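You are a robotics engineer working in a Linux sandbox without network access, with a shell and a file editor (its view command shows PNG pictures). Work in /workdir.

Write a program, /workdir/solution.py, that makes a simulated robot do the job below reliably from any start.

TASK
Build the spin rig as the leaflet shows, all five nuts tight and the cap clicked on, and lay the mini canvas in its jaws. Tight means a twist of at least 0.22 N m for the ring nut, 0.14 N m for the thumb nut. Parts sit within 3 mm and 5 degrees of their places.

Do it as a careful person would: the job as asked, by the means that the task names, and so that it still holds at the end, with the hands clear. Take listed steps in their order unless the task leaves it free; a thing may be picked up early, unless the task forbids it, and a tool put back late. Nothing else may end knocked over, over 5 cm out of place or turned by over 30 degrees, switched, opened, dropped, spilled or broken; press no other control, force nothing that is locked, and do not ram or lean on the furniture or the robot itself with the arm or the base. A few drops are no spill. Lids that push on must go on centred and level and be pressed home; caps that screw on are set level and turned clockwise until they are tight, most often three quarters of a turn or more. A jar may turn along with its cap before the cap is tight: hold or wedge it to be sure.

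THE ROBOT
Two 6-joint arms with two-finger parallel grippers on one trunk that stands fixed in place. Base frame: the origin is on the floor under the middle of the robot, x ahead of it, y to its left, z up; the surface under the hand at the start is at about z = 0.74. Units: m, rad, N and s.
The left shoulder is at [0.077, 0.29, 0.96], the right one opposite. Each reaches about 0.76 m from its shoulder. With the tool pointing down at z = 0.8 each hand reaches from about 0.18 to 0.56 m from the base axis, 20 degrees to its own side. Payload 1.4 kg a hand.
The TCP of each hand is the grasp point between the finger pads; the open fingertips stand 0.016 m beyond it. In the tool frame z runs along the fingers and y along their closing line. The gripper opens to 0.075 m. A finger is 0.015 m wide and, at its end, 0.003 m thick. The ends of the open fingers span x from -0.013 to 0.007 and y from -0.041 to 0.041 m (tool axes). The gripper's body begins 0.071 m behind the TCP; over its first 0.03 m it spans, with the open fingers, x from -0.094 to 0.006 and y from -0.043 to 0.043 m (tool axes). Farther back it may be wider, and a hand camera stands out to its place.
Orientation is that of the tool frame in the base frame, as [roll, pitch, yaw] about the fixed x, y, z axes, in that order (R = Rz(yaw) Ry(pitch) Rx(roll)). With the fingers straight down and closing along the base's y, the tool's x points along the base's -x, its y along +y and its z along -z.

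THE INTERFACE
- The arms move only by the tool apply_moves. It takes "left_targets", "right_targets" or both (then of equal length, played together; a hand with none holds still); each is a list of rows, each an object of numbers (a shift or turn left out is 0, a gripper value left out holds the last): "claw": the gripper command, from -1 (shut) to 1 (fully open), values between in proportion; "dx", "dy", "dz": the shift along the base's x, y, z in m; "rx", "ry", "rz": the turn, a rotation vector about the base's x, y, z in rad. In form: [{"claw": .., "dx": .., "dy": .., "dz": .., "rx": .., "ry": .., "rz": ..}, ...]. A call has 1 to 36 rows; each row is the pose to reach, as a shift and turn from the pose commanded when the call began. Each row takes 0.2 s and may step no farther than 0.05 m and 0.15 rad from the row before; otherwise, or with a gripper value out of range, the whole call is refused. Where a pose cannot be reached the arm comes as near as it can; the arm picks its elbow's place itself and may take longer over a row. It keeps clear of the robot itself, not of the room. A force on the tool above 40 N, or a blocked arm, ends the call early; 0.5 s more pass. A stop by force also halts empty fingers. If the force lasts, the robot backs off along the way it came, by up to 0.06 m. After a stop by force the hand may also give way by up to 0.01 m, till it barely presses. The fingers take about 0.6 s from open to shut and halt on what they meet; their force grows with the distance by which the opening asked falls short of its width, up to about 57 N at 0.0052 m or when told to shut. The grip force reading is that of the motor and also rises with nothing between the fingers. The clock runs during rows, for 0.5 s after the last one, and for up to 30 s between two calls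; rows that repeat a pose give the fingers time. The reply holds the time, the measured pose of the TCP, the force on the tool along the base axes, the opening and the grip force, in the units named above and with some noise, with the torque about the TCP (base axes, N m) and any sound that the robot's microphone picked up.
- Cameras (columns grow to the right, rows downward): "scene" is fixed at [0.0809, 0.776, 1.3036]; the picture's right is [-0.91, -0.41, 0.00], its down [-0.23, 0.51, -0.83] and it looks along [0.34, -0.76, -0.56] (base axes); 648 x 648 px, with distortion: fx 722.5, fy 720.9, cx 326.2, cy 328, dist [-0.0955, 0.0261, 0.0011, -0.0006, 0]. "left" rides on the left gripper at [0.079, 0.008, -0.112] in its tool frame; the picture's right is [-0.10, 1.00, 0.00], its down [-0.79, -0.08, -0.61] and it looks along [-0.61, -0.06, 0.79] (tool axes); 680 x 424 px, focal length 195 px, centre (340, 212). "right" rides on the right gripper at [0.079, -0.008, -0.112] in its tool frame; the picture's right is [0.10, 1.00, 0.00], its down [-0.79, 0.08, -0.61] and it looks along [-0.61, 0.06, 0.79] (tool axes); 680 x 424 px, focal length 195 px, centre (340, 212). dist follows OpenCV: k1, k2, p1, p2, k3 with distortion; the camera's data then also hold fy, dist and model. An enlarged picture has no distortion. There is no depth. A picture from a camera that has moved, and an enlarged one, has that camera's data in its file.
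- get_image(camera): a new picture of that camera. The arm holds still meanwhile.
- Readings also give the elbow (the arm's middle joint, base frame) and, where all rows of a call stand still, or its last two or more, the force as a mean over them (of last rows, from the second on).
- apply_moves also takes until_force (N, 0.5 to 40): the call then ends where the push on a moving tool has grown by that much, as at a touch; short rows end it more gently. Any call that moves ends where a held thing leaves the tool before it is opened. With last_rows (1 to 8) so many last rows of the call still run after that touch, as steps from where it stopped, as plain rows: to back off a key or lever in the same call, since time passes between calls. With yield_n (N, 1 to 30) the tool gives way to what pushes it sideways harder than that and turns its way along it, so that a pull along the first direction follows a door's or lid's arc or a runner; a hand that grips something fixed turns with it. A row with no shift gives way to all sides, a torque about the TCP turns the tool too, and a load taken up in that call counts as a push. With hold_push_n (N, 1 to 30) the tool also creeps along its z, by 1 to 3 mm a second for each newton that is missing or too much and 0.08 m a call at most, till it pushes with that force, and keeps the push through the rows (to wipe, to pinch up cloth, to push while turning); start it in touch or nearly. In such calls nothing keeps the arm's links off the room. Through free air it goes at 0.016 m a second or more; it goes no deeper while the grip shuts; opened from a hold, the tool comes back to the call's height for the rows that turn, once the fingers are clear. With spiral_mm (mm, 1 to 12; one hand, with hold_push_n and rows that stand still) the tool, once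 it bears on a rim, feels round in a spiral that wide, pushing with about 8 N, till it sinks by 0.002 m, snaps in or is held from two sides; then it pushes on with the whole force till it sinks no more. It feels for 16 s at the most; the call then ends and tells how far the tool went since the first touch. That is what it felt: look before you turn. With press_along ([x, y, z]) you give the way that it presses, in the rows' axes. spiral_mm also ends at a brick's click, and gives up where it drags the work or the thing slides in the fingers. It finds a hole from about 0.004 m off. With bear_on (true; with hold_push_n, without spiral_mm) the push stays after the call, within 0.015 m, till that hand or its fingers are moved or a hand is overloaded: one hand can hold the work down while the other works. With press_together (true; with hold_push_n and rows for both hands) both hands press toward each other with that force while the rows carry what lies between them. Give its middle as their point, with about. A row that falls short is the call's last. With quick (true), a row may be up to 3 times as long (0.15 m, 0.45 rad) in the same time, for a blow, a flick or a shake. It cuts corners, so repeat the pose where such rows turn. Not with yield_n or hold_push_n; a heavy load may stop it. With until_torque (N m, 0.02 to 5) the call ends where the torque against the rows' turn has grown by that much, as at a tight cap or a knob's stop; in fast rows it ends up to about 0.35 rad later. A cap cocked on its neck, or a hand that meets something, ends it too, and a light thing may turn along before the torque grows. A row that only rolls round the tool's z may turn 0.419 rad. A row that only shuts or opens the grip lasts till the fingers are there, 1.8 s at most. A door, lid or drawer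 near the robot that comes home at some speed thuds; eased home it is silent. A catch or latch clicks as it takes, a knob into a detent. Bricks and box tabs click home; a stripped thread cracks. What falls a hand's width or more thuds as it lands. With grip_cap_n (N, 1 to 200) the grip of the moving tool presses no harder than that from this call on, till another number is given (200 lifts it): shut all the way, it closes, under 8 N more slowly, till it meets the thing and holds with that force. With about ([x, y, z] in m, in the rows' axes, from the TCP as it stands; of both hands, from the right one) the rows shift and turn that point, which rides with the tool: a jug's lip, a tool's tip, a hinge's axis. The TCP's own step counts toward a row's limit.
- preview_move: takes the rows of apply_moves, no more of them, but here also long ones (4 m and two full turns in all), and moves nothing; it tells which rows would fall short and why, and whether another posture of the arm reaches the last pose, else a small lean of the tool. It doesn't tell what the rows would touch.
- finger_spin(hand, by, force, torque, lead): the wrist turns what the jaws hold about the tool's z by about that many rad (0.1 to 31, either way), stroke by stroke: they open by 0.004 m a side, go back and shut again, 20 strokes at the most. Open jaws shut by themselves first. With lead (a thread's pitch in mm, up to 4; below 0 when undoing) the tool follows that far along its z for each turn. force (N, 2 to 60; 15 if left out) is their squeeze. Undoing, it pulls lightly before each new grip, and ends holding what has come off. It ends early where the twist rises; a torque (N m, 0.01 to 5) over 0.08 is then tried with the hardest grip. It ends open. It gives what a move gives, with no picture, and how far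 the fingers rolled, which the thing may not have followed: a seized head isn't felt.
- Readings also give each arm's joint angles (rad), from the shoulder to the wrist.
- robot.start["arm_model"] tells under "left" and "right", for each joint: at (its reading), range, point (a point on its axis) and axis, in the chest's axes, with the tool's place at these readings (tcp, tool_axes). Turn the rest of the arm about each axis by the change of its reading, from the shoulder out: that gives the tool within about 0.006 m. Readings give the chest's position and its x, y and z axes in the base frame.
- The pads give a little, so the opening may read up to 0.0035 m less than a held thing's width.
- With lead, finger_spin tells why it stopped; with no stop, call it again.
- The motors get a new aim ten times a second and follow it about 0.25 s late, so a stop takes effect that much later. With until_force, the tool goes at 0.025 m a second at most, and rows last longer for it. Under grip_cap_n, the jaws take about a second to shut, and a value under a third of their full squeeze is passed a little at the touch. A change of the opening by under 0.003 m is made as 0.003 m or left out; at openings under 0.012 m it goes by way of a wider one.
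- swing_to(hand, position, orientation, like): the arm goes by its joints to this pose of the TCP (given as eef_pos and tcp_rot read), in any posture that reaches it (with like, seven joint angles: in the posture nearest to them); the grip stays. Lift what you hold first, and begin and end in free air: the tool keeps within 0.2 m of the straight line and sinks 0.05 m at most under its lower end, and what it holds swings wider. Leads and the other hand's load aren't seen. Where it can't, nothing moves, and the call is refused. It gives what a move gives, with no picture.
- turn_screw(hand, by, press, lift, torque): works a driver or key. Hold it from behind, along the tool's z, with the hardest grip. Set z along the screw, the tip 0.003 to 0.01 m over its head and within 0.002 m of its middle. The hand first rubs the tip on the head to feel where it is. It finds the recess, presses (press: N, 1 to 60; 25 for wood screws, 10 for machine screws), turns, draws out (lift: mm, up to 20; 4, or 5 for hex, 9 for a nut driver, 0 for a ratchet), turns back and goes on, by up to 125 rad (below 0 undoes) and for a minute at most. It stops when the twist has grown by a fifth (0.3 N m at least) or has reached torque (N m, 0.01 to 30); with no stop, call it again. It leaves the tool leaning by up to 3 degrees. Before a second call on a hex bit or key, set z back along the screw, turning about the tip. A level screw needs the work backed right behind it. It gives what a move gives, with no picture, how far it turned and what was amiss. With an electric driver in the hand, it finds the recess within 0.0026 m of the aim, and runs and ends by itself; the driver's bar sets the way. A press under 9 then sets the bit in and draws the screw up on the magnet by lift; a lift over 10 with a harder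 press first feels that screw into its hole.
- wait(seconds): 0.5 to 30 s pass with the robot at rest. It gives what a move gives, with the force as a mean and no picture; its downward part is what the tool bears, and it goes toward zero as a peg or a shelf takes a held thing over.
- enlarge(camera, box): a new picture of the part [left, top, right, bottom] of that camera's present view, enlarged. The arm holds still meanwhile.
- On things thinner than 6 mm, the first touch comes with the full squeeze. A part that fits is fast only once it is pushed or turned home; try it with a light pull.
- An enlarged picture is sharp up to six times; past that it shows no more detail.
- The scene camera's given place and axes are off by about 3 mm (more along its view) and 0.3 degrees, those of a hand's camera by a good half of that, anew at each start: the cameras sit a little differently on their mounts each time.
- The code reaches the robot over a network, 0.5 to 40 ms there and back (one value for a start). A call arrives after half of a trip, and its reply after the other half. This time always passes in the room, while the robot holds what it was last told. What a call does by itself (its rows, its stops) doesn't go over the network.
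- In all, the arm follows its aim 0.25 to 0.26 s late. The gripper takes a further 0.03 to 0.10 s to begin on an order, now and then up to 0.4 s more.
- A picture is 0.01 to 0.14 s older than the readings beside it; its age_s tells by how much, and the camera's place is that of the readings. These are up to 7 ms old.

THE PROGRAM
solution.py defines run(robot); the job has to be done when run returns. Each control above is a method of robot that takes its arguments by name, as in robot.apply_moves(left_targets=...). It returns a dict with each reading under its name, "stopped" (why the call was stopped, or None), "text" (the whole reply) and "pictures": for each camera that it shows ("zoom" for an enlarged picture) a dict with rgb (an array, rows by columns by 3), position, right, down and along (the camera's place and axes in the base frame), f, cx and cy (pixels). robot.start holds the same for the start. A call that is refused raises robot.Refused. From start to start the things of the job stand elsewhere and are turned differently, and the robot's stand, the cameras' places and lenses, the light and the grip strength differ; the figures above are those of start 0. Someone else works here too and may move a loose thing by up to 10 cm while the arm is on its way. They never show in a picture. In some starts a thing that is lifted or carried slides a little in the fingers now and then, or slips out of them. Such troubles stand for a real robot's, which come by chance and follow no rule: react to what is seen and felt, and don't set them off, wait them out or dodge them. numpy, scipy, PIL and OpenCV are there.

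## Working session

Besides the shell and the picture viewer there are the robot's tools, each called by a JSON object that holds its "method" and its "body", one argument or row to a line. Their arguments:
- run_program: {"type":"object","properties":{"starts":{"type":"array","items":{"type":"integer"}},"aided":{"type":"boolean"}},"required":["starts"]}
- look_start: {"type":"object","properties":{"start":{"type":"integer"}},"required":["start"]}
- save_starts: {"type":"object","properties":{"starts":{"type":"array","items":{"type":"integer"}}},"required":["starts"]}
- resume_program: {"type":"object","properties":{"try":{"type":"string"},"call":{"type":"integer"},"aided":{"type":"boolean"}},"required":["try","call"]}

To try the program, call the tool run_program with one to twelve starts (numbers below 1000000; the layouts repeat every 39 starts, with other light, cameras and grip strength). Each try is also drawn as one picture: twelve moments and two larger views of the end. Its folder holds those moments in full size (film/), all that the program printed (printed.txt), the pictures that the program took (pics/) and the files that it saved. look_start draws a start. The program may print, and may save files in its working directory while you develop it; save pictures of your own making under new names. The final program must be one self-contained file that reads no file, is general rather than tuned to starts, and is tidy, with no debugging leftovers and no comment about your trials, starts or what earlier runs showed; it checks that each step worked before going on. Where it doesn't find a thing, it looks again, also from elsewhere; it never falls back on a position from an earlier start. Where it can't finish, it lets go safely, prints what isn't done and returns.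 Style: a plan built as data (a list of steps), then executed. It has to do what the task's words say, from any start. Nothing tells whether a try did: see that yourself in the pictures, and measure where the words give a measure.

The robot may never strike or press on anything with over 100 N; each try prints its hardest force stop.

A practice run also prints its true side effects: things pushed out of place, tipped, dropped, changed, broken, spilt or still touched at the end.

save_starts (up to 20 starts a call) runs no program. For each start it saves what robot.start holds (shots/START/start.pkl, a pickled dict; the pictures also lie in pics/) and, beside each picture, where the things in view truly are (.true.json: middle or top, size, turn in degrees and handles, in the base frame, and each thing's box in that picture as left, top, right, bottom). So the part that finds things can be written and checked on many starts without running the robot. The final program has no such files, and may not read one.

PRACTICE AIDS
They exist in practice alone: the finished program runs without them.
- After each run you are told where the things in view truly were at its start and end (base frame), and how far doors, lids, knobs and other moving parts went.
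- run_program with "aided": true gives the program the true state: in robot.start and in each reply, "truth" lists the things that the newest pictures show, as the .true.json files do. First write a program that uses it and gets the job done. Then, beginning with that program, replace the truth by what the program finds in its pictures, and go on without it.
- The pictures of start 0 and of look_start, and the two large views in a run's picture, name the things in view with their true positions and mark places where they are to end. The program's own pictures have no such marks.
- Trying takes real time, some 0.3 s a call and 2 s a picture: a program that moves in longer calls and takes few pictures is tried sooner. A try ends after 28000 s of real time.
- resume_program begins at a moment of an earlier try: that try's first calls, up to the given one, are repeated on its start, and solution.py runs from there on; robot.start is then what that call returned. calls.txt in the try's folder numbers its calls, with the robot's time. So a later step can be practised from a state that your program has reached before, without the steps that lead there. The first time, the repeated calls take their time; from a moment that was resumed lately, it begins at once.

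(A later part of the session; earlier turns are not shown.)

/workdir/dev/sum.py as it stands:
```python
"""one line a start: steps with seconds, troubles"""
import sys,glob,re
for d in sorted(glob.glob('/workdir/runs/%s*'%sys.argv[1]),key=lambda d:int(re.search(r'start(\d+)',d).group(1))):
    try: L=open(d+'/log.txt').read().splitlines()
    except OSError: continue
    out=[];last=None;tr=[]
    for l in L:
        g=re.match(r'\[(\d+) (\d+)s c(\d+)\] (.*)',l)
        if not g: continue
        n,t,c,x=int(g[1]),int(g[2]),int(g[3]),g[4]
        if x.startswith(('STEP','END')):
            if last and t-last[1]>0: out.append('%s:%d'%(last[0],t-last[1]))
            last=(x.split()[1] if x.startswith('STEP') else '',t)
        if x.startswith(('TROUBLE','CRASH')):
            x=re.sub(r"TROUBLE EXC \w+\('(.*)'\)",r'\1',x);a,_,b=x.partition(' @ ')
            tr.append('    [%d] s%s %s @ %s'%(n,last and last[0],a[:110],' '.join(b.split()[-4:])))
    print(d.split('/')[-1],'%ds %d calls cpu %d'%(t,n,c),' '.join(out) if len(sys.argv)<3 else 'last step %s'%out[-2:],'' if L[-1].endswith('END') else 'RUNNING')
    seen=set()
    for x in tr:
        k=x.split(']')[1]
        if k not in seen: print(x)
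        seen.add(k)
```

{"method": "run_program", "body": {
  "starts": [1,2,3,4,5,6,7,8],
  "aided": true
}}

```text
start 1: the program ran to its end; ended at 2339 s after 1296 calls; force stops 0; side effects: none; picture: runs/056_start1/film.png
truly, at the start (base frame, m): round rig base middle [0.328, 0.177, 0.786], turned 98.0 degrees; bearing washer middle [0.278, -0.048, 0.754], turned 111.0 degrees; bearing washer middle [0.316, -0.143, 0.754], turned 112.0 degrees; ball cage middle [0.297, -0.097, 0.755], turned 105.0 degrees; splash sleeve middle [0.538, -0.116, 0.757], turned -134.0 degrees; bronze bush middle [0.573, -0.175, 0.759], turned 167.0 degrees; rig hub middle [0.399, -0.119, 0.76], turned 37.0 degrees; lower cross bar middle [0.277, 0.338, 0.753], turned -152.0 degrees; upper cross bar middle [0.243, 0.446, 0.753], turned 15.0 degrees; wide clamp washer middle [0.327, -0.198, 0.754], turned 105.0 degrees; canvas jaw middle [0.533, 0.097, 0.76], turned 116.0 degrees; canvas jaw middle [0.343, 0.028, 0.76], turned 32.0 degrees; canvas jaw middle [0.526, 0.008, 0.76], turned -160.0 degrees; canvas jaw middle [0.433, 0.026, 0.76], turned 149.0 degrees; mini canvas middle [0.496, 0.558, 0.795], turned -75.0 degrees; ring nut middle [0.483, 0.211, 0.746], turned -67.0 degrees
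truly, at the end (base frame, m): round rig base middle [0.328, 0.178, 0.786], turned 98.0 degrees; splash sleeve middle [0.329, 0.177, 0.768], turned -89.0 degrees; rig hub middle [0.328, 0.177, 0.805], turned -139.0 degrees; lower cross bar middle [0.327, 0.177, 0.807], turned -137.0 degrees; upper cross bar middle [0.327, 0.177, 0.807], turned 131.0 degrees; wide clamp washer middle [0.327, 0.177, 0.806], turned -116.0 degrees; canvas jaw middle [0.266, 0.246, 0.824], turned 132.0 degrees; canvas jaw middle [0.388, 0.108, 0.824], turned -48.0 degrees; canvas jaw middle [0.395, 0.239, 0.824], turned 43.0 degrees; canvas jaw middle [0.259, 0.115, 0.824], turned -136.0 degrees; mini canvas middle [0.328, 0.177, 0.841], turned -137.0 degrees; ring nut middle [0.328, 0.177, 0.814], turned 45.0 degrees; spindle cap middle [0.328, 0.178, 0.832], turned -140.0 degrees; thumb nut middle [0.402, 0.092, 0.815], turned 159.0 degrees; thumb nut middle [0.41, 0.253, 0.815], turned -7.0 degrees; thumb nut middle [0.253, 0.262, 0.815], turned -130.0 degrees
slip on (bearing washer): the bearing washer has turned in the fingers
The spin rig is built and the canvas lies in its jaws.

start 2: the program ran to its end; ended at 1476 s after 858 calls; force stops 2, the hardest at 40 N; side effects: spin cap on the floor; picture: runs/056_start2/film.png
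truly, at the start (base frame, m): round rig base middle [0.438, 0.122, 0.786], turned 3.0 degrees; bearing washer middle [0.362, -0.128, 0.754], turned 105.0 degrees; bearing washer middle [0.389, -0.231, 0.754], turned 105.0 degrees; ball cage middle [0.381, -0.176, 0.755], turned 114.0 degrees; splash sleeve middle [0.415, -0.064, 0.757], turned 102.0 degrees; bronze bush middle [0.491, -0.064, 0.759], turned 63.0 degrees; rig hub middle [0.489, -0.23, 0.76], turned 169.0 degrees; lower cross bar middle [0.379, 0.291, 0.753], turned 16.0 degrees; upper cross bar middle [0.316, 0.347, 0.753], turned 13.0 degrees; wide clamp washer middle [0.403, -0.282, 0.754], turned 105.0 degrees; canvas jaw middle [0.606, -0.084, 0.76], turned -168.0 degrees; canvas jaw middle [0.325, -0.032, 0.76], turned -43.0 degrees; canvas jaw middle [0.653, -0.158, 0.76], turned 101.0 degrees; canvas jaw middle [0.498, -0.017, 0.76], turned 18.0 degrees; mini canvas middle [0.584, 0.458, 0.795], turned -53.0 degrees; ring nut middle [0.662, -0.242, 0.746], turned 58.0 degrees
truly, at the end (base frame, m): round rig base middle [0.438, 0.123, 0.786], turned 3.0 degrees; splash sleeve middle [0.439, 0.123, 0.768], turned 118.0 degrees; bronze bush middle [0.438, 0.123, 0.805], turned 99.0 degrees; rig hub middle [0.439, 0.123, 0.805], turned 160.0 degrees; lower cross bar middle [0.439, 0.123, 0.807], turned -19.0 degrees; upper cross bar middle [0.439, 0.123, 0.807], turned -108.0 degrees; wide clamp washer middle [0.439, 0.123, 0.806], turned 91.0 degrees; canvas jaw middle [0.606, -0.084, 0.76], turned -168.0 degrees; canvas jaw middle [0.325, -0.032, 0.76], turned -43.0 degrees; canvas jaw middle [0.653, -0.158, 0.76], turned 101.0 degrees; canvas jaw middle [0.498, -0.017, 0.76], turned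 18.0 degrees; mini canvas middle [0.584, 0.458, 0.795], turned -53.0 degrees; ring nut middle [0.439, 0.123, 0.814], turned 92.0 degrees; spindle cap middle [0.164, -0.294, 0.005], turned 179.0 degrees; thumb nut middle [0.486, 0.372, 0.745], turned 167.0 degrees; thumb nut middle [0.356, 0.461, 0.745], turned 169.0 degrees
slip on (hub): the hub was not where it had been
click on (cap): the cap did not click
click on (cap): the cap did not click
click on (cap): the right arm was stopped on its way
click on (cap): the cap does not go down onto its seat
click on (cap): the cap was not found
click on (cap): no cap was found
Not done: click on (cap); slip on (jaw); slip on (jaw); slip on (jaw); slip on (jaw); screw on (thumb nut); screw on (thumb nut); screw on (thumb nut); screw on (thumb nut); lay in (canvas)

start 3: the program ran to its end; ended at 942 s after 546 calls; force stops 0; side effects: none; picture: runs/056_start3/film.png
truly, at the start (base frame, m): round rig base middle [0.354, 0.129, 0.786], turned 96.0 degrees; bearing washer middle [0.271, -0.085, 0.754], turned 102.0 degrees; bearing washer middle [0.293, -0.188, 0.754], turned 102.0 degrees; ball cage middle [0.269, -0.133, 0.754], turned 106.0 degrees; splash sleeve middle [0.514, 0.035, 0.757], turned 30.0 degrees; bronze bush middle [0.451, -0.044, 0.759], turned 99.0 degrees; rig hub middle [0.511, -0.216, 0.76], turned 16.0 degrees; lower cross bar middle [0.29, 0.318, 0.753], turned 11.0 degrees; upper cross bar middle [0.271, 0.378, 0.753], turned 12.0 degrees; wide clamp washer middle [0.304, -0.24, 0.754], turned 102.0 degrees; canvas jaw middle [0.529, -0.034, 0.76], turned 34.0 degrees; canvas jaw middle [0.373, -0.074, 0.76], turned -14.0 degrees; canvas jaw middle [0.489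, 0.168, 0.76], turned 157.0 degrees; canvas jaw middle [0.527, -0.101, 0.76], turned 12.0 degrees; mini canvas middle [0.387, 0.502, 0.795], turned -63.0 degrees; ring nut middle [0.417, -0.223, 0.746], turned -129.0 degrees
truly, at the end (base frame, m): round rig base middle [0.354, 0.129, 0.786], turned 96.0 degrees; splash sleeve middle [0.355, 0.13, 0.768], turned 45.0 degrees; bronze bush middle [0.355, 0.13, 0.805], turned 133.0 degrees; rig hub middle [0.355, 0.13, 0.805], turned 73.0 degrees; lower cross bar middle [0.355, 0.131, 0.807], turned -106.0 degrees; upper cross bar middle [0.355, 0.131, 0.807], turned -16.0 degrees; wide clamp washer middle [0.355, 0.131, 0.806], turned 105.0 degrees; canvas jaw middle [0.529, -0.034, 0.76], turned 34.0 degrees; canvas jaw middle [0.373, -0.074, 0.76], turned -14.0 degrees; canvas jaw middle [0.489, 0.168, 0.76], turned 157.0 degrees; canvas jaw middle [0.527, -0.101, 0.76], turned 12.0 degrees; mini canvas middle [0.387, 0.502, 0.795], turned -63.0 degrees; ring nut middle [0.355, 0.13, 0.814], turned -89.0 degrees; spindle cap middle [0.457, -0.094, 0.745], turned -136.0 degrees; thumb nut middle [0.475, 0.247, 0.745], turned 70.0 degrees; thumb nut middle [0.22, -0.12, 0.745], turned 150.0 degrees
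click on (cap): the cap cannot be brought to its seat
click on (cap): the cap cannot be brought to its seat
click on (cap): the cap cannot be brought to its seat
click on (cap): the cap cannot be brought to its seat
click on (cap): the cap cannot be brought to its seat
click on (cap): the cap cannot be brought to its seat
Not done: click on (cap); slip on (jaw); slip on (jaw); slip on (jaw); slip on (jaw); screw on (thumb nut); screw on (thumb nut); screw on (thumb nut); screw on (thumb nut); lay in (canvas)

start 4: the program ran to its end; ended at 1588 s after 855 calls; force stops 1, the hardest at 50 N; side effects: spin cap on the floor; picture: runs/056_start4/film.png
truly, at the start (base frame, m): round rig base middle [0.411, -0.052, 0.786], turned 15.0 degrees; bearing washer middle [0.383, -0.279, 0.754], turned 105.0 degrees; bearing washer middle [0.399, -0.378, 0.754], turned 103.0 degrees; ball cage middle [0.387, -0.331, 0.755], turned 100.0 degrees; splash sleeve middle [0.581, 0.027, 0.757], turned 53.0 degrees; bronze bush middle [0.651, -0.416, 0.759], turned -170.0 degrees; rig hub middle [0.544, -0.416, 0.76], turned -95.0 degrees; lower cross bar middle [0.371, 0.262, 0.753], turned -173.0 degrees; upper cross bar middle [0.363, 0.158, 0.753], turned 11.0 degrees; wide clamp washer middle [0.409, -0.432, 0.754], turned 103.0 degrees; canvas jaw middle [0.487, -0.236, 0.76], turned 91.0 degrees; canvas jaw middle [0.493, -0.322, 0.76], turned 146.0 degrees; canvas jaw middle [0.497, -0.148, 0.76], turned 19.0 degrees; canvas jaw middle [0.557, -0.242, 0.76], turned -34.0 degrees; mini canvas middle [0.615, 0.288, 0.795], turned -69.0 degrees; ring nut middle [0.619, -0.137, 0.746], turned 101.0 degrees
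truly, at the end (base frame, m): 
click on (cap): the cap did not click
click on (cap): the cap did not click
click on (cap): the cap was not found
click on (cap): no cap was found
click on (cap): no cap was found
click on (cap): no cap was found
Not done: click on (cap); slip on (jaw); slip on (jaw); slip on (jaw); slip on (jaw); screw on (thumb nut); screw on (thumb nut); screw on (thumb nut); screw on (thumb nut); lay in (canvas)

start 5: the program ran to its end; ended at 3162 s after 1947 calls; force stops 0; side effects: none; picture: runs/056_start5/film.png
truly, at the start (base frame, m): round rig base middle [0.451, -0.124, 0.786], turned -106.0 degrees; bearing washer middle [0.227, -0.21, 0.754], turned 80.0 degrees; bearing washer middle [0.204, -0.312, 0.754], turned 68.0 degrees; ball cage middle [0.218, -0.262, 0.755], turned 80.0 degrees; splash sleeve middle [0.299, -0.246, 0.757], turned -115.0 degrees; bronze bush middle [0.545, -0.424, 0.759], turned 49.0 degrees; rig hub middle [0.333, -0.34, 0.76], turned -95.0 degrees; lower cross bar middle [0.438, 0.151, 0.753], turned -8.0 degrees; upper cross bar middle [0.415, 0.243, 0.753], turned -11.0 degrees; wide clamp washer middle [0.199, -0.366, 0.754], turned 80.0 degrees; canvas jaw middle [0.384, -0.241, 0.76], turned 16.0 degrees; canvas jaw middle [0.433, -0.351, 0.76], turned 2.0 degrees; canvas jaw middle [0.47, -0.439, 0.76], turned -10.0 degrees; canvas jaw middle [0.341, -0.433, 0.76], turned 77.0 degrees; mini canvas middle [0.624, 0.224, 0.795], turned -84.0 degrees; ring nut middle [0.297, -0.003, 0.746], turned 112.0 degrees
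truly, at the end (base frame, m): round rig base middle [0.449, -0.125, 0.786], turned -103.0 degrees; splash sleeve middle [0.45, -0.125, 0.768], turned -45.0 degrees; rig hub middle [0.45, -0.125, 0.805], turned 33.0 degrees; lower cross bar middle [0.451, -0.125, 0.807], turned -145.0 degrees; upper cross bar middle [0.451, -0.125, 0.807], turned 126.0 degrees; wide clamp washer middle [0.451, -0.125, 0.806], turned -172.0 degrees; canvas jaw middle [0.374, -0.177, 0.824], turned -145.0 degrees; canvas jaw middle [0.505, -0.199, 0.824], turned -55.0 degrees; canvas jaw middle [0.396, -0.05, 0.824], turned 123.0 degrees; canvas jaw middle [0.526, -0.073, 0.824], turned 34.0 degrees; mini canvas middle [0.624, 0.224, 0.795], turned -84.0 degrees; ring nut middle [0.45, -0.125, 0.814], turned -53.0 degrees; spindle cap middle [0.449, -0.125, 0.832], turned 179.0 degrees; thumb nut middle [0.384, -0.033, 0.817], turned -133.0 degrees; thumb nut middle [0.358, -0.189, 0.815], turned 79.0 degrees; thumb nut middle [0.232, -0.003, 0.745], turned -47.0 degrees
click on (cap): the cap did not click
click on (cap): the cap cannot be fitted as it is held
screw on (thumb nut): the fingers did not get round the thumb nut
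screw on (thumb nut): the fingers did not get round the thumb nut
screw on (thumb nut): the thumb nut does not go down onto its seat
screw on (thumb nut): the thumb nut does not go down onto its seat
screw on (thumb nut): the thumb nut does not go down onto its seat
screw on (thumb nut): the thumb nut does not go down onto its seat
screw on (thumb nut): the thumb nut does not go down onto its seat
screw on (thumb nut): the thumb nut does not go down onto its seat
Not done: screw on (thumb nut); lay in (canvas)

start 6: the program ran to its end; ended at 997 s after 630 calls; force stops 0; side effects: none; picture: runs/056_start6/film.png
truly, at the start (base frame, m): round rig base middle [0.288, 0.151, 0.786], turned -165.0 degrees; bearing washer middle [0.236, -0.055, 0.753], turned 108.0 degrees; bearing washer middle [0.253, -0.164, 0.754], turned 99.0 degrees; ball cage middle [0.239, -0.109, 0.754], turned 101.0 degrees; splash sleeve middle [0.347, 0.014, 0.757], turned -102.0 degrees; bronze bush middle [0.407, 0.143, 0.759], turned -108.0 degrees; rig hub middle [0.35, -0.094, 0.76], turned 118.0 degrees; lower cross bar middle [0.246, 0.341, 0.753], turned 9.0 degrees; upper cross bar middle [0.281, 0.402, 0.753], turned -170.0 degrees; wide clamp washer middle [0.275, -0.217, 0.754], turned 101.0 degrees; canvas jaw middle [0.478, 0.255, 0.76], turned 138.0 degrees; canvas jaw middle [0.525, -0.063, 0.76], turned 9.0 degrees; canvas jaw middle [0.438, -0.012, 0.76], turned 69.0 degrees; canvas jaw middle [0.555, -0.189, 0.76], turned 20.0 degrees; mini canvas middle [0.479, 0.518, 0.795], turned -42.0 degrees; ring nut middle [0.438, -0.085, 0.746], turned -54.0 degrees
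truly, at the end (base frame, m): round rig base middle [0.301, 0.16, 0.786], turned -163.0 degrees; splash sleeve middle [0.301, 0.16, 0.768], turned -101.0 degrees; bronze bush middle [0.301, 0.16, 0.805], turned -120.0 degrees; rig hub middle [0.301, 0.16, 0.806], turned 120.0 degrees; lower cross bar middle [0.301, 0.161, 0.807], turned -58.0 degrees; upper cross bar middle [0.301, 0.16, 0.807], turned -150.0 degrees; wide clamp washer middle [0.3, 0.16, 0.806], turned -97.0 degrees; canvas jaw middle [0.478, 0.255, 0.76], turned 138.0 degrees; canvas jaw middle [0.525, -0.063, 0.76], turned 9.0 degrees; canvas jaw middle [0.438, -0.012, 0.76], turned 69.0 degrees; canvas jaw middle [0.555, -0.189, 0.76], turned 20.0 degrees; mini canvas middle [0.479, 0.518, 0.795], turned -42.0 degrees; ring nut middle [0.301, 0.16, 0.814], turned -118.0 degrees; spindle cap middle [0.34, -0.091, 0.745], turned 41.0 degrees; thumb nut middle [0.191, 0.25, 0.745], turned 170.0 degrees; thumb nut middle [0.542, 0.319, 0.745], turned 32.0 degrees
slip on (ball cage): the ball cage is not on the rig
slip on (bush): the bush slipped out of the fingers
click on (cap): the cap has turned in the fingers
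click on (cap): the cap has turned in the fingers
click on (cap): no free way for the right arm
click on (cap): no free way for the right arm
click on (cap): no free way for the right arm
click on (cap): no free way for the right arm
stand back: no free way for the right arm
stand back: no free way for the right arm
stand back: no free way for the right arm
stand back: no free way for the right arm
stand back: no free way for the right arm
stand back: no free way for the right arm
Not done: click on (cap); slip on (jaw); slip on (jaw); slip on (jaw); slip on (jaw); screw on (thumb nut); screw on (thumb nut); screw on (thumb nut); screw on (thumb nut); lay in (canvas)

start 7: the program ran to its end; ended at 2589 s after 1493 calls; force stops 0; side effects: none; picture: runs/056_start7/film.png
truly, at the start (base frame, m): round rig base middle [0.34, 0.021, 0.786], turned -167.0 degrees; bearing washer middle [0.215, -0.188, 0.754], turned 82.0 degrees; bearing washer middle [0.211, -0.291, 0.754], turned 87.0 degrees; ball cage middle [0.201, -0.241, 0.755], turned 85.0 degrees; splash sleeve middle [0.288, -0.185, 0.757], turned -175.0 degrees; bronze bush middle [0.412, -0.204, 0.759], turned 62.0 degrees; rig hub middle [0.56, -0.318, 0.76], turned 179.0 degrees; lower cross bar middle [0.336, 0.196, 0.753], turned -3.0 degrees; upper cross bar middle [0.371, 0.284, 0.753], turned 6.0 degrees; wide clamp washer middle [0.208, -0.344, 0.754], turned 87.0 degrees; canvas jaw middle [0.353, -0.269, 0.76], turned 63.0 degrees; canvas jaw middle [0.324, -0.366, 0.76], turned -111.0 degrees; canvas jaw middle [0.491, -0.053, 0.76], turned 25.0 degrees; canvas jaw middle [0.436, -0.331, 0.76], turned -158.0 degrees; mini canvas middle [0.604, 0.288, 0.795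], turned -130.0 degrees; ring nut middle [0.356, -0.15, 0.746], turned 160.0 degrees
truly, at the end (base frame, m): round rig base middle [0.34, 0.021, 0.786], turned -167.0 degrees; splash sleeve middle [0.339, 0.021, 0.768], turned -160.0 degrees; rig hub middle [0.34, 0.021, 0.805], turned -77.0 degrees; lower cross bar middle [0.34, 0.022, 0.807], turned -76.0 degrees; upper cross bar middle [0.34, 0.021, 0.807], turned 13.0 degrees; wide clamp washer middle [0.34, 0.021, 0.806], turned 56.0 degrees; canvas jaw middle [0.43, 0.042, 0.824], turned 13.0 degrees; canvas jaw middle [0.25, 0.0, 0.824], turned -167.0 degrees; canvas jaw middle [0.317, 0.111, 0.824], turned 103.0 degrees; canvas jaw middle [0.362, -0.068, 0.824], turned -75.0 degrees; mini canvas middle [0.34, 0.021, 0.841], turned -166.0 degrees; ring nut middle [0.34, 0.021, 0.814], turned -105.0 degrees; spindle cap middle [0.34, 0.021, 0.832], turned 28.0 degrees; thumb nut middle [0.45, 0.048, 0.815], turned -43.0 degrees; thumb nut middle [0.312, 0.131, 0.815], turned -122.0 degrees; thumb nut middle [0.23, -0.005, 0.815], turned 138.0 degrees
slip on (bearing washer): the bearing washer does not lie on its seat
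slip on (upper bar): the upper bar does not go down onto its seat
The spin rig is built and the canvas lies in its jaws.

start 8: the program ran to its end; ended at 1553 s after 884 calls; force stops 1, the hardest at 62 N; side effects: spin jaw0 on the floor; picture: runs/056_start8/film.png
truly, at the start (base frame, m): round rig base middle [0.413, 0.106, 0.786], turned 95.0 degrees; bearing washer middle [0.309, -0.11, 0.754], turned 109.0 degrees; bearing washer middle [0.329, -0.209, 0.754], turned 100.0 degrees; ball cage middle [0.319, -0.159, 0.755], turned 96.0 degrees; splash sleeve middle [0.504, -0.241, 0.757], turned -124.0 degrees; bronze bush middle [0.428, -0.193, 0.759], turned -14.0 degrees; rig hub middle [0.538, -0.049, 0.76], turned 113.0 degrees; lower cross bar middle [0.331, 0.297, 0.753], turned 12.0 degrees; upper cross bar middle [0.402, 0.365, 0.753], turned 9.0 degrees; wide clamp washer middle [0.337, -0.264, 0.754], turned 98.0 degrees; canvas jaw middle [0.296, 0.045, 0.76], turned -100.0 degrees; canvas jaw middle [0.531, -0.135, 0.76], turned 63.0 degrees; canvas jaw middle [0.617, -0.203, 0.76], turned -123.0 degrees; canvas jaw middle [0.448, -0.084, 0.76], turned -32.0 degrees; mini canvas middle [0.607, 0.452, 0.795], turned -101.0 degrees; ring nut middle [0.546, 0.179, 0.746], turned -53.0 degrees
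truly, at the end (base frame, m): round rig base middle [0.281, -0.003, 0.786], turned 71.0 degrees; splash sleeve middle [0.281, -0.003, 0.768], turned -101.0 degrees; rig hub middle [0.282, -0.003, 0.805], turned 65.0 degrees; lower cross bar middle [0.282, -0.003, 0.807], turned -114.0 degrees; upper cross bar middle [0.282, -0.003, 0.807], turned -25.0 degrees; wide clamp washer middle [0.282, -0.003, 0.806], turned 45.0 degrees; canvas jaw middle [0.188, -0.193, 0.011], turned 174.0 degrees; canvas jaw middle [0.531, -0.135, 0.76], turned 63.0 degrees; canvas jaw middle [0.617, -0.203, 0.76], turned -123.0 degrees; canvas jaw middle [0.448, -0.084, 0.76], turned -32.0 degrees; mini canvas middle [0.607, 0.453, 0.795], turned -99.0 degrees; ring nut middle [0.282, -0.003, 0.814], turned -145.0 degrees; spindle cap middle [0.281, -0.003, 0.832], turned 112.0 degrees; thumb nut middle [0.331, 0.233, 0.745], turned 161.0 degrees; thumb nut middle [0.379, 0.475, 0.745], turned -20.0 degrees; thumb nut middle [0.475, 0.252, 0.745], turned 47.0 degrees
click on (cap): the cap does not lie on its seat
click on (cap): the cap does not go down onto its seat
click on (cap): the cap slipped out of the fingers
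click on (cap): no cap was found
click on (cap): no cap was found
click on (cap): no cap was found
Not done: click on (cap); slip on (jaw); slip on (jaw); slip on (jaw); slip on (jaw); screw on (thumb nut); screw on (thumb nut); screw on (thumb nut); screw on (thumb nut); lay in (canvas)
```

```bash
cd /workdir && python dev/sum.py 056; grep COST runs/056_start1/log.txt
```

```text
056_start1 2339s 1296 calls cpu 187 0:56 2:87 3:48 4:45 5:52 6:61 7:44 9:55 10:48 11:43 12:207 13:56 14:42 15:30 16:41 17:51 18:315 19:313 20:330 21:332 22:74 23:9 
    [59] s2 the bearing washer has turned in the fingers @ sink:123 pass_below:107 obs2:59 observe:58
056_start2 1476s 858 calls cpu 174 0:56 2:73 3:44 4:45 5:40 6:59 7:123 9:57 10:52 11:46 12:219 13:654 14:8 
    [247] s7 the hub was not where it had been @ carry_out:117 pick:170 approach:120 inspect:86
    [567] s13 the cap did not click @ click_on:37
    [646] s13 the right arm was stopped on its way @ free_hands:110 set_down:108 glide:141 checked:118
    [723] s13 the cap does not go down onto its seat @ click_on:35 sink:121 pass_below:115
    [794] s13 the cap was not found @ free_hands:110 set_down:113 inspect:85 find_again:146
    [856] s13 no cap was found @ click_on:31 fetch:153 best_errand:132 loose_things:126
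056_start3 942s 546 calls cpu 187 0:195 2:64 3:51 4:44 5:44 6:53 7:41 8:38 9:45 10:49 11:43 12:235 14:40 
    [544] s13 the cap cannot be brought to its seat @ click_on:31 fetch:162
056_start4 1588s 855 calls cpu 179 0:50 2:72 3:43 4:34 5:43 6:49 7:51 9:56 10:45 11:52 12:241 13:844 14:8 
    [520] s13 the cap did not click @ click_on:37
    [667] s13 the cap was not found @ free_hands:110 set_down:113 inspect:85 find_again:146
    [729] s13 no cap was found @ click_on:31 fetch:153 best_errand:132 loose_things:126
056_start5 3162s 1947 calls cpu 271 0:56 2:87 3:43 4:45 5:46 6:40 7:39 9:49 10:46 11:40 12:225 13:166 14:37 15:45 16:33 17:187 18:361 19:378 20:371 21:846 22:22 
    [519] s13 the cap did not click @ click_on:37
    [521] s13 the cap cannot be fitted as it is held @ click_on:31 best_mating:170
    [1250] s20 the fingers did not get round the thumb nut @ screw_on:27 tighten:113 roll_back:93 close_in:132
    [1487] s21 the thumb nut does not go down onto its seat @ screw_on:25 slip_on:17 sink:123 pass_below:115
056_start6 997s 630 calls cpu 149 0:40 1:55 2:51 3:135 4:55 5:117 6:39 7:58 9:43 10:49 11:54 12:245 13:56 
    [105] s3 the ball cage is not on the rig @ slip_on:18 leave:153 check_seat:24
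    [222] s5 the bush slipped out of the fingers @ carry_out:117 pick:179 draw_away:167 checked:116
    [613] s13 the cap has turned in the fingers @ click_on:32 start:141 obs2:59 observe:58
    [621] s13 the cap has turned in the fingers @ centre:62 servo:63 obs2:59 observe:58
    [630] s13 no free way for the right arm @ approach:119 go_before:110 travel:124 route:108
    [630] s14 no free way for the right arm @ stand_back:56 park:196 travel:124 route:108
056_start7 2589s 1493 calls cpu 200 0:50 2:77 3:45 4:135 5:35 6:39 7:58 9:61 10:232 11:38 12:205 13:57 14:43 15:40 16:49 17:37 18:325 19:337 20:349 21:331 22:40 23:6 
    [155] s4 the bearing washer does not lie on its seat @ slip_on:18 leave:153 check_seat:21
    [436] s10 the upper bar does not go down onto its seat @ slip_on:17 sink:123 pass_below:115
056_start8 1553s 884 calls cpu 195 0:56 2:75 3:46 4:50 5:39 6:39 7:62 9:63 10:41 11:44 12:244 13:785 14:9 
    [579] s13 the cap does not lie on its seat @ click_on:38 leave:153 check_seat:21
    [686] s13 the cap does not go down onto its seat @ click_on:35 sink:123 pass_below:115
    [692] s13 the cap slipped out of the fingers @ free_hands:110 set_down:108 glide:141 checked:116
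    [758] s13 no cap was found @ click_on:31 fetch:153 best_errand:132 loose_things:126
[1296 2339s c187] COST {'enlarge': array([371. , 223.9,   0. ]), 'swing_to': array([ 9. , 64.1,  6.6]), 'apply_moves': array([  855. , 14165.7,  2332.7]), 'get_image': array([61. , 38.5,  0. ])}
```

```bash
cd /workdir && for s in 1 2; do echo == $s; sed -n '/STEP 13/,/STEP 14/p' runs/056_start$s/log.txt | cut -c1-170 | head -75; done
```

```text
== 1
[494 746s c104] STEP 13 click on (cap)
[494 746s c105] direct 1.0603294980113245 0.0
[494 746s c105] approach cap left cost 1.06 2
[497 758s c105]   see l bar:0.95/292:0.6 base:0.85/105:0.5 bar:0.96/186:0.6 hub:0.70/60:0.5 sleeve:0.73/15:0.5 jaw:0.90/111:0.5 nut:0.97/66:0.6 washer:0.86/63:0.6
[498 758s c105]   see l cap:0.86/87:1.5
[502 763s c106]   see l cap:0.87/77:0.9
[502 763s c106]   servo [ 0.4  1.  -0.4] tilt 0.3
[504 765s c106]   see l cap:0.90/88:0.3
[504 765s c106]   servo [ 0.8 -0.1  0.3] tilt 0.3
[505 766s c106]   shut 17.0 of 18.0
[507 769s c106]   see l cap:0.95/57:1.0
[507 769s c106]   in hand [-0.8 -0.1 -0.4  0.3 -2.2  0.1]
[507 769s c106] place cost 0.3156489626771449
[509 773s c106]   see l bar:0.95/250:1.2 bar:0.93/147:1.2 jaw:0.94/113:1.8 jaw:0.88/99:2.1 base:0.75/52:1.5 jaw:0.93/97:1.9 hub:0.50/20:1.3 washer:1.00/29:1.2
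[510 773s c106]   see l cap:0.93/40:0.1 bar:0.96/441:0.1 bar:1.00/119:0.1 base:0.98/66:0.3 hub:0.53/51:0.1 washer:1.00/68:0.3 sleeve:0.00/0:0.2
[510 773s c106]    miss [ 1.   0.5 20.9  0.1 -0.4  0.2]
[510 773s c106]     bias cap [ 0.1 -0.5 38.9] tilt 0 gauge 0.014
[512 775s c107]   see l cap:0.87/38:0.1 bar:0.96/443:1.1 bar:1.00/124:1.1 base:1.00/66:1.1 hub:0.74/47:0.9 washer:0.96/70:1.2 sleeve:0.00/0:1.0
[512 775s c107]    miss [-1.   0.9  8.3  0.1  0.1  0. ]
[512 775s c107]     bias cap [-1.9 -0.1 26.3] tilt 0 gauge 0.014
[512 775s c107]   servo [ 1.  -0.9  0.7] tilt 0.2
[514 776s c107]   see l cap:0.97/38:0.0 bar:0.97/444:0.6 bar:1.00/118:0.5 base:0.98/66:0.5 hub:0.65/52:0.4 washer:1.00/70:0.8 sleeve:0.00/0:0.5
[514 776s c107]    miss [ 0.3 -0.3  9.   0.1  0.1  0.1]
[514 776s c107]     bias cap [-0.6 -1.3 27. ] tilt 0 gauge 0.014
[514 776s c107]   servo [-0.3  0.3  0. ] tilt 0.2
[516 780s c107]    felt [ 5.3 -0.4  4.6  0.1 -0.1 -0.1]
[517 781s c107]    sank 1.4 [ 4.3 -0.8  4.9  0.1 -1.1 -0.3]
[518 781s c107]   see l cap:0.84/37:0.2 bar:0.96/439:1.9 bar:0.96/129:1.9 base:0.98/62:2.2 hub:0.84/31:2.1 washer:0.88/78:1.8 sleeve:0.00/0:2.1
[518 781s c107]    miss [ 5.4  0.5  5.2  0.1 -1.1 -0.1]
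[518 781s c107]     bias cap [ 4.4 -0.5 23.2] tilt 0 gauge 0.015
[519 786s c107]    swept [-1.5  2.6  4.8  0.1  0.4 -0.1]
[520 787s c107]    sank 1.4 [-0.4  1.   4.6  0.5 -0.1 -0.4]
[521 787s c107]   see l cap:0.87/38:0.1 bar:0.97/442:1.1 bar:0.99/122:1.1 base:0.99/67:1.2 hub:0.55/38:1.1 washer:0.99/70:1.1 sleeve:0.00/0:1.1
[521 787s c107]    miss [-1.2  0.7  4.6  0.7  0.  -0.4]
[521 787s c107]     bias cap [-2.1 -0.4 22.6] tilt 0 gauge 0.014
[522 792s c107]    swept [-1.1 -1.9  2.6 -0.3  0.1 -0.1]
[523 793s c107]    sank 1.4 [ 0.1  0.3  0.4 -0.2  0.   0.2]
[524 793s c108]   see l cap:1.00/25:0.2 bar:0.94/442:0.5 bar:1.00/114:0.5 base:0.98/64:0.5 hub:0.65/40:0.4 washer:1.00/71:0.6 sleeve:0.00/0:0.5
[524 793s c108]    miss [ 0.2 -0.   0.4 -0.3  0.   0.2]
[524 793s c108]     bias cap [-0.6 -1.  18.4] tilt 0 gauge 0.014
[525 794s c108]    sank -0.5 [-0.  -0.1  0.5 -0.  -0.1 -0. ]
[526 794s c108]   see l cap:1.00/25:0.1 bar:0.96/441:0.3 bar:1.00/115:0.3 base:1.00/64:0.3 hub:0.68/38:0.3 washer:0.97/71:0.4 sleeve:0.00/0:0.2
[526 794s c108]    miss [ 0.2 -0.1  0.5 -0.1 -0.1  0. ]
[526 794s c108]     bias cap [-0.7 -1.  18.5] tilt 0 gauge 0.014
[527 796s c108]    pressed 6 [ 0.1 -1.4 -1.1 -0.6 -0.   0.1] [0.8 0.8 9.1] 
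[528 798s c108]   ! apply_moves {} heard: snap
[528 798s c108]    pressed 12 [-0.2 -1.9 -2.7 -0.8 -0.   0.1] [ 1.6 -2.2 14.7] snap
[532 802s c108]   see l cap:0.75/36:1.0 bar:0.95/346:1.6 bar:0.93/122:1.5 base:1.00/73:0.7 hub:0.55/42:1.5 sleeve:0.00/0:0.7 nut:0.94/96:1.5
[532 802s c108] SITS cap [ 0.1 -0.2  0.   0.1  0.  -0. ]
[532 802s c108] STEP 14 slip on (jaw)
== 2
[522 814s c120] STEP 13 click on (cap)
[522 814s c120] direct 1.1448175961663265 0.0
[522 814s c120] approach cap right cost 1.14 5
[525 822s c121]   see r board:0.66/308:0.8 jaw:0.93/136:0.6 bar:0.82/95:0.6 base:1.00/58:0.6 jaw:0.82/83:1.2 jaw:0.85/55:0.8 jaw:0.93/40:1.0 hub:1.00/3:0.6
[526 822s c121]   see r cap:0.83/95:3.6
[530 826s c121]   see r cap:0.84/105:1.1
[530 826s c121]   servo [-0.9  0.1  0.6] tilt 0.2
[532 828s c121]   see r cap:0.77/115:0.7
[532 828s c121]   servo [-1.3  0.6 -1.3] tilt 0.3
[534 829s c121]   see r cap:0.76/115:0.4
[534 829s c121]   servo [0.1 1.2 0.6] tilt 0.5
[535 830s c121]   shut 17.0 of 18.0
[537 832s c121]   see r cap:0.57/56:1.8
[537 832s c121]   REFIT cap [0.73, 0.58, 0.61, 0.51, 0.47, 0.58, 0.53, 0.52, 0.55] [ 1.   1.  -0.2 -6.8  7.  -0. ]
[537 832s c121]   in hand [-1.9 -0.   0.4 -0.2  9.4  0.1]
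[537 832s c121] place cost 0.25170304941644817
[540 838s c122]   see r bar:0.94/305:1.7 bar:0.94/217:1.7 base:0.84/80:1.8 hub:0.86/42:1.7 sleeve:0.94/18:1.8 washer:0.86/43:1.7 nut:0.92/39:1.6 cage:0.00/0:1.7
[541 838s c122]   see r cap:0.68/37:0.6 bar:0.96/388:0.2 bar:0.95/261:0.2 base:0.73/59:0.1 hub:0.81/94:0.1 sleeve:1.00/19:0.1 washer:0.96/96:0.1
[541 838s c122]   REFIT cap [0.65, 0.68, 0.68, 0.59, 0.63, 0.71, 0.52, 0.63, 0.49] [-2.4 -2.5  1.8 -1.9  2.6 -0. ]
[541 838s c122]    miss [-8.3 -3.9 17.9 -2.5  3.2  0.7]
[541 838s c122]     bias cap [-2.9 -2.7  1.9] tilt 9 gauge 0.019
[543 840s c122]   see r cap:0.68/37:0.9 bar:0.95/380:0.3 bar:0.95/281:0.3 hub:0.93/97:0.3 base:0.81/64:0.4 sleeve:1.00/19:0.3 washer:0.95/98:0.3
[543 840s c122]   REFIT cap [0.7, 0.52, 0.7, 0.41, 0.64, 0.62, 0.6, 0.59, 0.6] [-0.9 -1.   0.3 -0.7  1.5 -0. ]
[543 840s c122]    miss [-1.4 -0.2  9.7 -0.5  1.6 -0. ]
[543 840s c122]     bias cap [-3.1 -4.2  1.7] tilt 13 gauge 0.019
[543 840s c122]   servo [ 1.4  0.2 -0.6] tilt 1.6
[545 842s c123]   see r cap:0.82/39:1.0 bar:0.95/376:0.8 bar:0.95/279:0.7 base:0.87/63:0.8 hub:0.91/97:0.8 sleeve:1.00/18:0.8 washer:0.93/100:0.7
[545 842s c123]    miss [ 0.6 -1.1 10.2 -0.1  0.2 -0.1]
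[545 842s c123]     bias cap [-4.2 -4.1  2.2] tilt 14 gauge 0.018
[545 842s c123]   servo [-0.6  1.1 -1.2] tilt 0.3
[547 843s c123]   see r cap:0.74/39:0.5 bar:0.95/375:0.8 bar:0.96/277:0.7 base:0.90/62:0.8 hub:0.94/97:0.8 sleeve:1.00/18:0.8 washer:0.95/99:0.7
[547 843s c123]   REFIT cap [0.78, 0.48, 0.78, 0.54, 0.41, 0.54, 0.67, 0.59, 0.73] [-0.7 -0.8  0.1  0.1  0.   0. ]
[547 843s c123]    miss [ 0.2 -1.1  9.6  0.  -0.  -0.1]
[547 843s c123]     bias cap [-4.6 -5.1  1.6] tilt 14 gauge 0.018
[547 843s c123]   servo [-0.3  1.1 -0.6] tilt 0.1
[549 846s c123]    felt [-1.6  4.8  3.8  0.3 -0.2 -0.1]
[550 848s c123]    sank 1.4 [ 2.   3.6  2.1  0.9 -0.3  0.3]
[551 848s c123]   see r cap:0.78/37:0.4 bar:0.94/375:0.5 bar:0.94/282:0.5 hub:0.81/97:0.5 base:0.91/35:0.6 sleeve:1.00/20:0.5 washer:0.94/100:0.5
[551 848s c123]    miss [1.9 4.2 2.2 0.3 0.  0.3]
[551 848s c123]     bias cap [-5.  -4.8  2.2] tilt 15 gauge 0.018
[552 852s c123]    swept [ 2.1  3.6  1.2  0.6 -0.3  0.1]
[553 853s c123]    sank 1.4 [ 2.   3.4  3.2  1.  -0.7  0.1]
[554 853s c123]   see r cap:0.67/39:0.1 bar:0.95/374:0.4 bar:0.96/282:0.4 hub:0.83/101:0.4 base:0.83/29:0.5 sleeve:1.00/18:0.4 washer:0.93/100:0.4
[554 853s c124]   REFIT cap [0.69, 0.62, 0.7, 0.62, 0.53, 0.58, 0.5, 0.63, 0.73] [-0.3 -0.3  0.1  0.1  0.1  0. ]
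[554 853s c124]    miss [ 1.6  3.3  3.2  1.1 -0.5  0.1]
[554 853s c124]     bias cap [-5.3 -5.8  2.2] tilt 15 gauge 0.018
[555 858s c124]    swept [ 1.1  3.7  2.9  0.7 -0.3  0.2]
[556 859s c124]    sank 1.4 [ 2.2  3.3  2.7  0.8 -0.6  0.2]
[557 859s c124]   see r cap:0.72/39:0.2 bar:0.95/374:0.3 bar:0.96/281:0.3 hub:0.81/101:0.3 base:0.81/31:0.4 sleeve:1.00/19:0.4 washer:0.93/100:0.4
[557 859s c124]   REFIT cap [0.69, 0.59, 0.8, 0.61, 0.77, 0.67, 0.47, 0.55, 0.53] [  2.    1.9  -1.6  10.1 -10.7   0.3]
[557 859s c124]    miss [  4.    5.3   0.9  10.8 -11.2   0.5]
[557 859s c124]     bias cap [-4.  -4.7 -0.3] tilt 15 gauge 0.018
[558 864s c124]    sank -0.5 [ 4.7  5.   0.7  1.4 -0.9 -0.1]
[559 864s c124]   see r cap:0.86/36:0.7 bar:0.95/380:0.7 bar:0.92/218:0.6 base:0.85/39:0.8 hub:0.90/72:0.7 sleeve:0.96/23:0.7 washer:0.96/97:0.6
[559 864s c124]    miss [ 4.5  4.2  1.2  0.8 -0.7 -0.1]
[559 864s c124]     bias cap [-4.5 -4.9  1.2] tilt 2 gauge 0.018
[560 866s c124]    pressed 6 [ 4.1  3.7 -1.7  0.6 -0.5 -0. ] [-5.4 -6.3  7.7] 
[561 867s c124]    pressed 12 [ 4.2  3.8 -6.1  0.4 -0.4 -0. ] [ 0.  -0.8 13.9] 
[562 868s c124]    pressed 18 [  3.3   2.5 -11.    0.   -0.1   0. ] [-0.9  0.3 20.5] 
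[563 870s c124]    pressed 24 [  2.1   1.4 -18.6  -0.5   0.4   0.1] [ 1.4  2.8 26.5] 
[564 872s c124]    pressed 30 [  0.8   1.2 -20.7  -0.7   0.6   0.2] [-2.7 -2.  32.1] 
[565 874s c124]   ! apply_moves {} stops so far: 1 | stopped in row 5 (right hand): the arm was blocked (hand on something outside); the commanded pose is now the measure
[565 874s c124]    pressed 36 [  4.1   5.2 -10.6   0.8  -0.7   0.1] [-2.1 -2.   2.3] 
[567 876s c124] TROUBLE EXC Trouble('the cap did not click') @ click_on:37
[569 879s c124]   see r cap:0.33/66:1.2
[569 879s c125]   REFIT cap [0.77, 0.82, 0.92] [  4.5   4.5  -0.7 -18.2  17.2   0.2]
[569 879s c125] place cost 0.24449982156965977
[571 882s c125]   see r bar:0.91/328:0.9 bar:0.93/255:1.0 base:0.85/62:1.6 hub:0.85/47:1.0 sleeve:0.97/30:1.5 canvas:0.98/84:1.8 washer:0.91/46:0.9 nut:0.82/34:1.0
[572 882s c125]   see r cap:0.92/37:0.7 bar:0.94/364:0.3 bar:0.98/273:0.2 hub:0.90/102:0.3 base:0.72/53:0.2 sleeve:1.00/10:0.1 washer:0.89/104:0.4
[572 882s c125]    miss [ 0.5 -1.5 18.  -0.5  0.2 -0.1]
[572 882s c125]     bias cap [ 3.7  2.5 -0. ] tilt 10 gauge 0.019
[574 884s c125]   see r cap:0.92/37:0.6 bar:0.92/360:1.6 bar:0.95/278:1.6 hub:0.88/104:1.6 base:0.95/56:1.8 sleeve:1.00/15:1.7 washer:0.88/105:1.6
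[574 884s c125]    miss [ 0.8 -1.   8.1 -0.4  0.1 -0.1]
[574 884s c125]     bias cap [2.9 3.  0.1] tilt 10 gauge 0.019
[574 884s c125]   servo [-0.8  1.   0.9] tilt 0.4
```

```bash
cd /workdir && cat > dev/rt.py <<'E'
import sys,glob,re,os,time
for d in sorted(glob.glob('/workdir/runs/%s*'%sys.argv[1])):
    o=[];last=None
    for l in open(d+'/log.txt'):
        g=re.match(r'\[(\d+) (\d+)s c(\d+)\] STEP (\d+)',l)
        if g:
            t=os.path.getmtime(d+'/state_%s.pkl'%g[1])
            if last and int(g[2])>last[1]+5: o.append('%s:%.1f'%(last[0],(t-last[2])/(int(g[2])-last[1])))
            if not last: t0=t
            last=(g[4],int(g[2]),t)
    print(d[-10:],time.strftime('%H:%M',time.gmtime(t0)),time.strftime('%H:%M',time.gmtime(os.path.getmtime(d+'/log.txt'))),' '.join(o))
E
python dev/rt.py 056; nproc; uptime; free -m; ps aux --sort=-%cpu | head -5; ls -la --time-style=full-iso runs/056_start5 | head -12
```

```text
056_start1 01:33 05:40 0:4.0 2:1.9 3:2.4 4:2.3 5:2.4 6:2.7 7:4.9 9:2.9 10:6.2 11:6.9 12:8.9 13:5.6 14:4.8 15:3.3 16:3.1 17:3.7 18:6.4 19:7.5 20:8.0 21:8.7 22:3.2
056_start2 01:33 03:42 0:4.4 2:1.8 3:2.4 4:2.7 5:3.1 6:2.5 7:2.5 9:3.9 10:8.1 11:5.0 12:11.4 13:4.9
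056_start3 01:33 02:45 0:2.3 2:1.8 3:2.2 4:2.5 5:2.6 6:2.9 7:3.7 8:2.1 9:3.3 10:5.5 11:4.0 12:10.1
056_start4 01:33 03:18 0:3.9 2:2.2 3:2.5 4:2.6 5:3.1 6:2.3 7:4.1 9:3.8 10:6.7 11:5.4 12:8.8 13:2.8
056_start5 01:33 08:24 0:4.0 2:1.8 3:2.5 4:2.5 5:3.3 6:2.3 7:3.4 9:3.1 10:5.4 11:3.7 12:10.2 13:5.3 14:3.6 15:4.2 16:3.7 17:11.7 18:7.8 19:7.5 20:6.3 21:11.0
056_start6 01:33 02:48 0:4.6 1:2.1 2:2.4 3:1.8 4:2.1 5:1.9 6:2.4 7:6.9 9:2.9 10:8.1 11:5.7 12:8.1 13:2.7
056_start7 01:33 06:11 0:3.4 2:2.1 3:2.5 4:3.0 5:2.3 6:2.1 7:5.5 9:4.6 10:12.2 11:3.1 12:7.2 13:3.6 14:3.6 15:4.7 16:2.8 17:3.4 18:7.3 19:7.1 20:6.9 21:7.6 22:3.8
056_start8 01:33 04:12 0:4.2 2:1.8 3:2.7 4:2.4 5:2.8 6:2.0 7:6.0 9:4.1 10:7.6 11:5.2 12:7.5 13:7.2
2
 08:35:15 up 11:50,  0 users,  load average: 0.02, 0.03, 0.00
               total        used        free      shared  buff/cache   available
Mem:            3984         262        3791          13         109        3722
Swap:              0           0           0
USER       PID %CPU %MEM    VSZ   RSS TTY      STAT START   TIME COMMAND
root         1  0.2  0.3  65484 13660 ?        S<Ll Jan03   1:58 /process_api --firecracker-init --addr 0.0.0.0:2024 --max-ws-buffer-size 32768 --block-local-connections --log-vsock-port 5002 --control-vsock-port 5001 --listen-vsock-port 2024 --tcp-readiness-only --auth-required
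root      6071  0.1  0.0      0     0 ?        I    08:24   0:01 [kdamond.0]
root      4297  0.0  0.0      0     0 ?        I    01:09   0:02 [kworker/0:1-virtio_vsock]
total 324868
drwxr-xr-x  6 agent agent    4096 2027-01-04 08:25:52.663276273 +0000 .
drwxr-xr-x 88 agent agent    4096 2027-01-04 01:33:47.682898495 +0000 ..
-rw-r--r--  1 agent agent   45935 1970-01-01 00:00:00.000000000 +0000 calls.txt
drwxr-xr-x  2 agent agent    4096 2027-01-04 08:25:52.499276266 +0000 film
-rw-r--r--  1 agent agent 1149290 1970-01-01 00:00:00.000000000 +0000 film.png
-rw-r--r--  1 agent agent  114054 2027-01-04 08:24:40.023273209 +0000 lags.txt
-rw-r--r--  1 agent agent  186727 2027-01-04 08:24:40.023273209 +0000 log.txt
drwxr-xr-x  2 agent agent   20480 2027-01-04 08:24:34.475272975 +0000 ov
drwxr-xr-x  2 agent agent   61440 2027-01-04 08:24:34.430494470 +0000 pics
-rw-r--r--  1 agent agent     675 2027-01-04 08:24:40.023273209 +0000 printed.txt
-rw-r--r--  1 agent agent     247 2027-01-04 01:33:47.688220059 +0000 solution.py
```

```bash
cd /workdir && cat > dev/x.py <<'E'
import sys,glob,re,os,time
for d in sorted(glob.glob('/workdir/runs/0[345]*')):
    if not os.path.exists(d+'/log.txt') or '056' in d: continue
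    P=[]
    for l in open(d+'/log.txt'):
        g=re.match(r'\[(\d+) (\d+)s c(\d+)\]   see',l)
        if g and os.path.exists(d+'/ov/%04d.jpg'%int(g[1])) and int(g[2]): P.append((int(g[2]),os.path.getmtime(d+'/ov/%04d.jpg'%int(g[1])),int(g[3])))
    if len(P)>3 and P[-1][0]>P[0][0]+5: print(d[-10:],time.strftime('%H:%M',time.gmtime(P[0][1])),P[0][0],P[-1][0],'%.1f'%((P[-1][1]-P[0][1])/(P[-1][0]-P[0][0])),end=' | ')
print()
d='/workdir/runs/056_start1';on=0;last=None
for l in open(d+'/log.txt'):
    if 'STEP 19' in l: on=1
    if 'STEP 20' in l: break
    g=re.match(r'\[(\d+) (\d+)s c(\d+)\] +(.*)',l)
    if on and g:
        if g[4].startswith('see'):
            t=os.path.getmtime(d+'/ov/%04d.jpg'%int(g[1]))
            if last: print('[%d/%.0f]'%(int(g[2])-last[0],t-last[1]),end=' ')
            last=(int(g[2]),t)
        elif g[4].split()[0] in('stroke','SITS','swept','in'): print(g[4][:30] if g[4][1]=='t' else g[4].split()[0],end=' ')
E
python dev/x.py; sed -n '1000,1014p' runs/056_start1/calls.txt
```

```text
030_start0 14:10 364 492 7.1 | 031_start0 14:30 365 428 2.8 | 032_start0 14:37 419 502 4.0 | 033_start0 14:52 509 519 1.5 | 034_start0 14:54 509 542 4.5 | 035_start0 15:01 534 796 6.9 | 037_start0 15:38 551 590 2.4 | 038_start0 15:44 604 715 5.9 | 041_start0 17:00 553 777 6.9 | 042_start0 21:44 764 807 4.7 | 043_start0 21:56 801 812 4.0 | 047_start0 22:13 814 872 2.0 | 048_start0 22:17 874 952 1.4 | 049_start0 22:22 912 1000 1.9 | 050_start0 22:32 1011 1048 2.8 | 051_start0 22:37 1030 1050 7.4 | 052_start0 22:44 1011 1398 5.6 | 053_start0 23:59 1404 1438 4.9 | 054_start0 00:14 1405 1813 4.1 | 055_start1 00:48 5 268 2.0 | 055_start2 00:49 4 283 2.1 | 055_start3 00:48 5 304 2.2 | 055_start4 00:49 6 207 2.3 | 055_start5 00:48 6 170 2.6 | 055_start6 00:49 2 185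 2.6 | 055_start7 00:48 6 274 1.9 | 055_start8 00:49 4 279 2.6 | 
[0/1] [3/6] [2/4] [3/11] in [7/15] [0/1] [2/4] [1/4] [2/10] [1/22] [3/10] SITS [8/14] [0/1] [4/6] [2/3] stroke 195 of 195 Tz 0.06 0.11 [20/143] stroke 195 of 195 Tz 0.08 0.11 [20/142] [1/3] [1/3] [2/3] stroke 194 of 195 Tz 0.08 0.11 [21/164] stroke 194 of 195 Tz 0.09 0.12 [21/177] [1/3] [1/2] [2/3] stroke 194 of 194 Tz 0.11 0.12 [21/169] stroke 195 of 195 Tz 0.08 0.12 [15/182] [8/17] stroke 195 of 195 Tz 0.09 0.12 [22/172] stroke 195 of 195 Tz 0.07 0.13 [22/189] stroke 195 of 195 Tz 0.08 0.12 [21/172] stroke 195 of 195 Tz 0.08 0.12 [21/166] stroke 195 of 195 Tz 0.10 0.12 [23/202] stroke 16 of 195 Tz -0.12 0.12 [23/299] 1000 1641.9 s enlarge
1001 1643.0 s apply_moves
1002 1650.1 s apply_moves
1003 1651.0 s apply_moves
1004 1656.8 s apply_moves
1005 1656.8 s enlarge
1006 1658.0 s apply_moves
1007 1658.0 s enlarge
1008 1659.1 s apply_moves
1009 1665.8 s apply_moves
1010 1667.2 s apply_moves
1011 1672.9 s apply_moves
1012 1672.9 s enlarge
1013 1674.0 s apply_moves
1014 1680.0 s apply_moves
```

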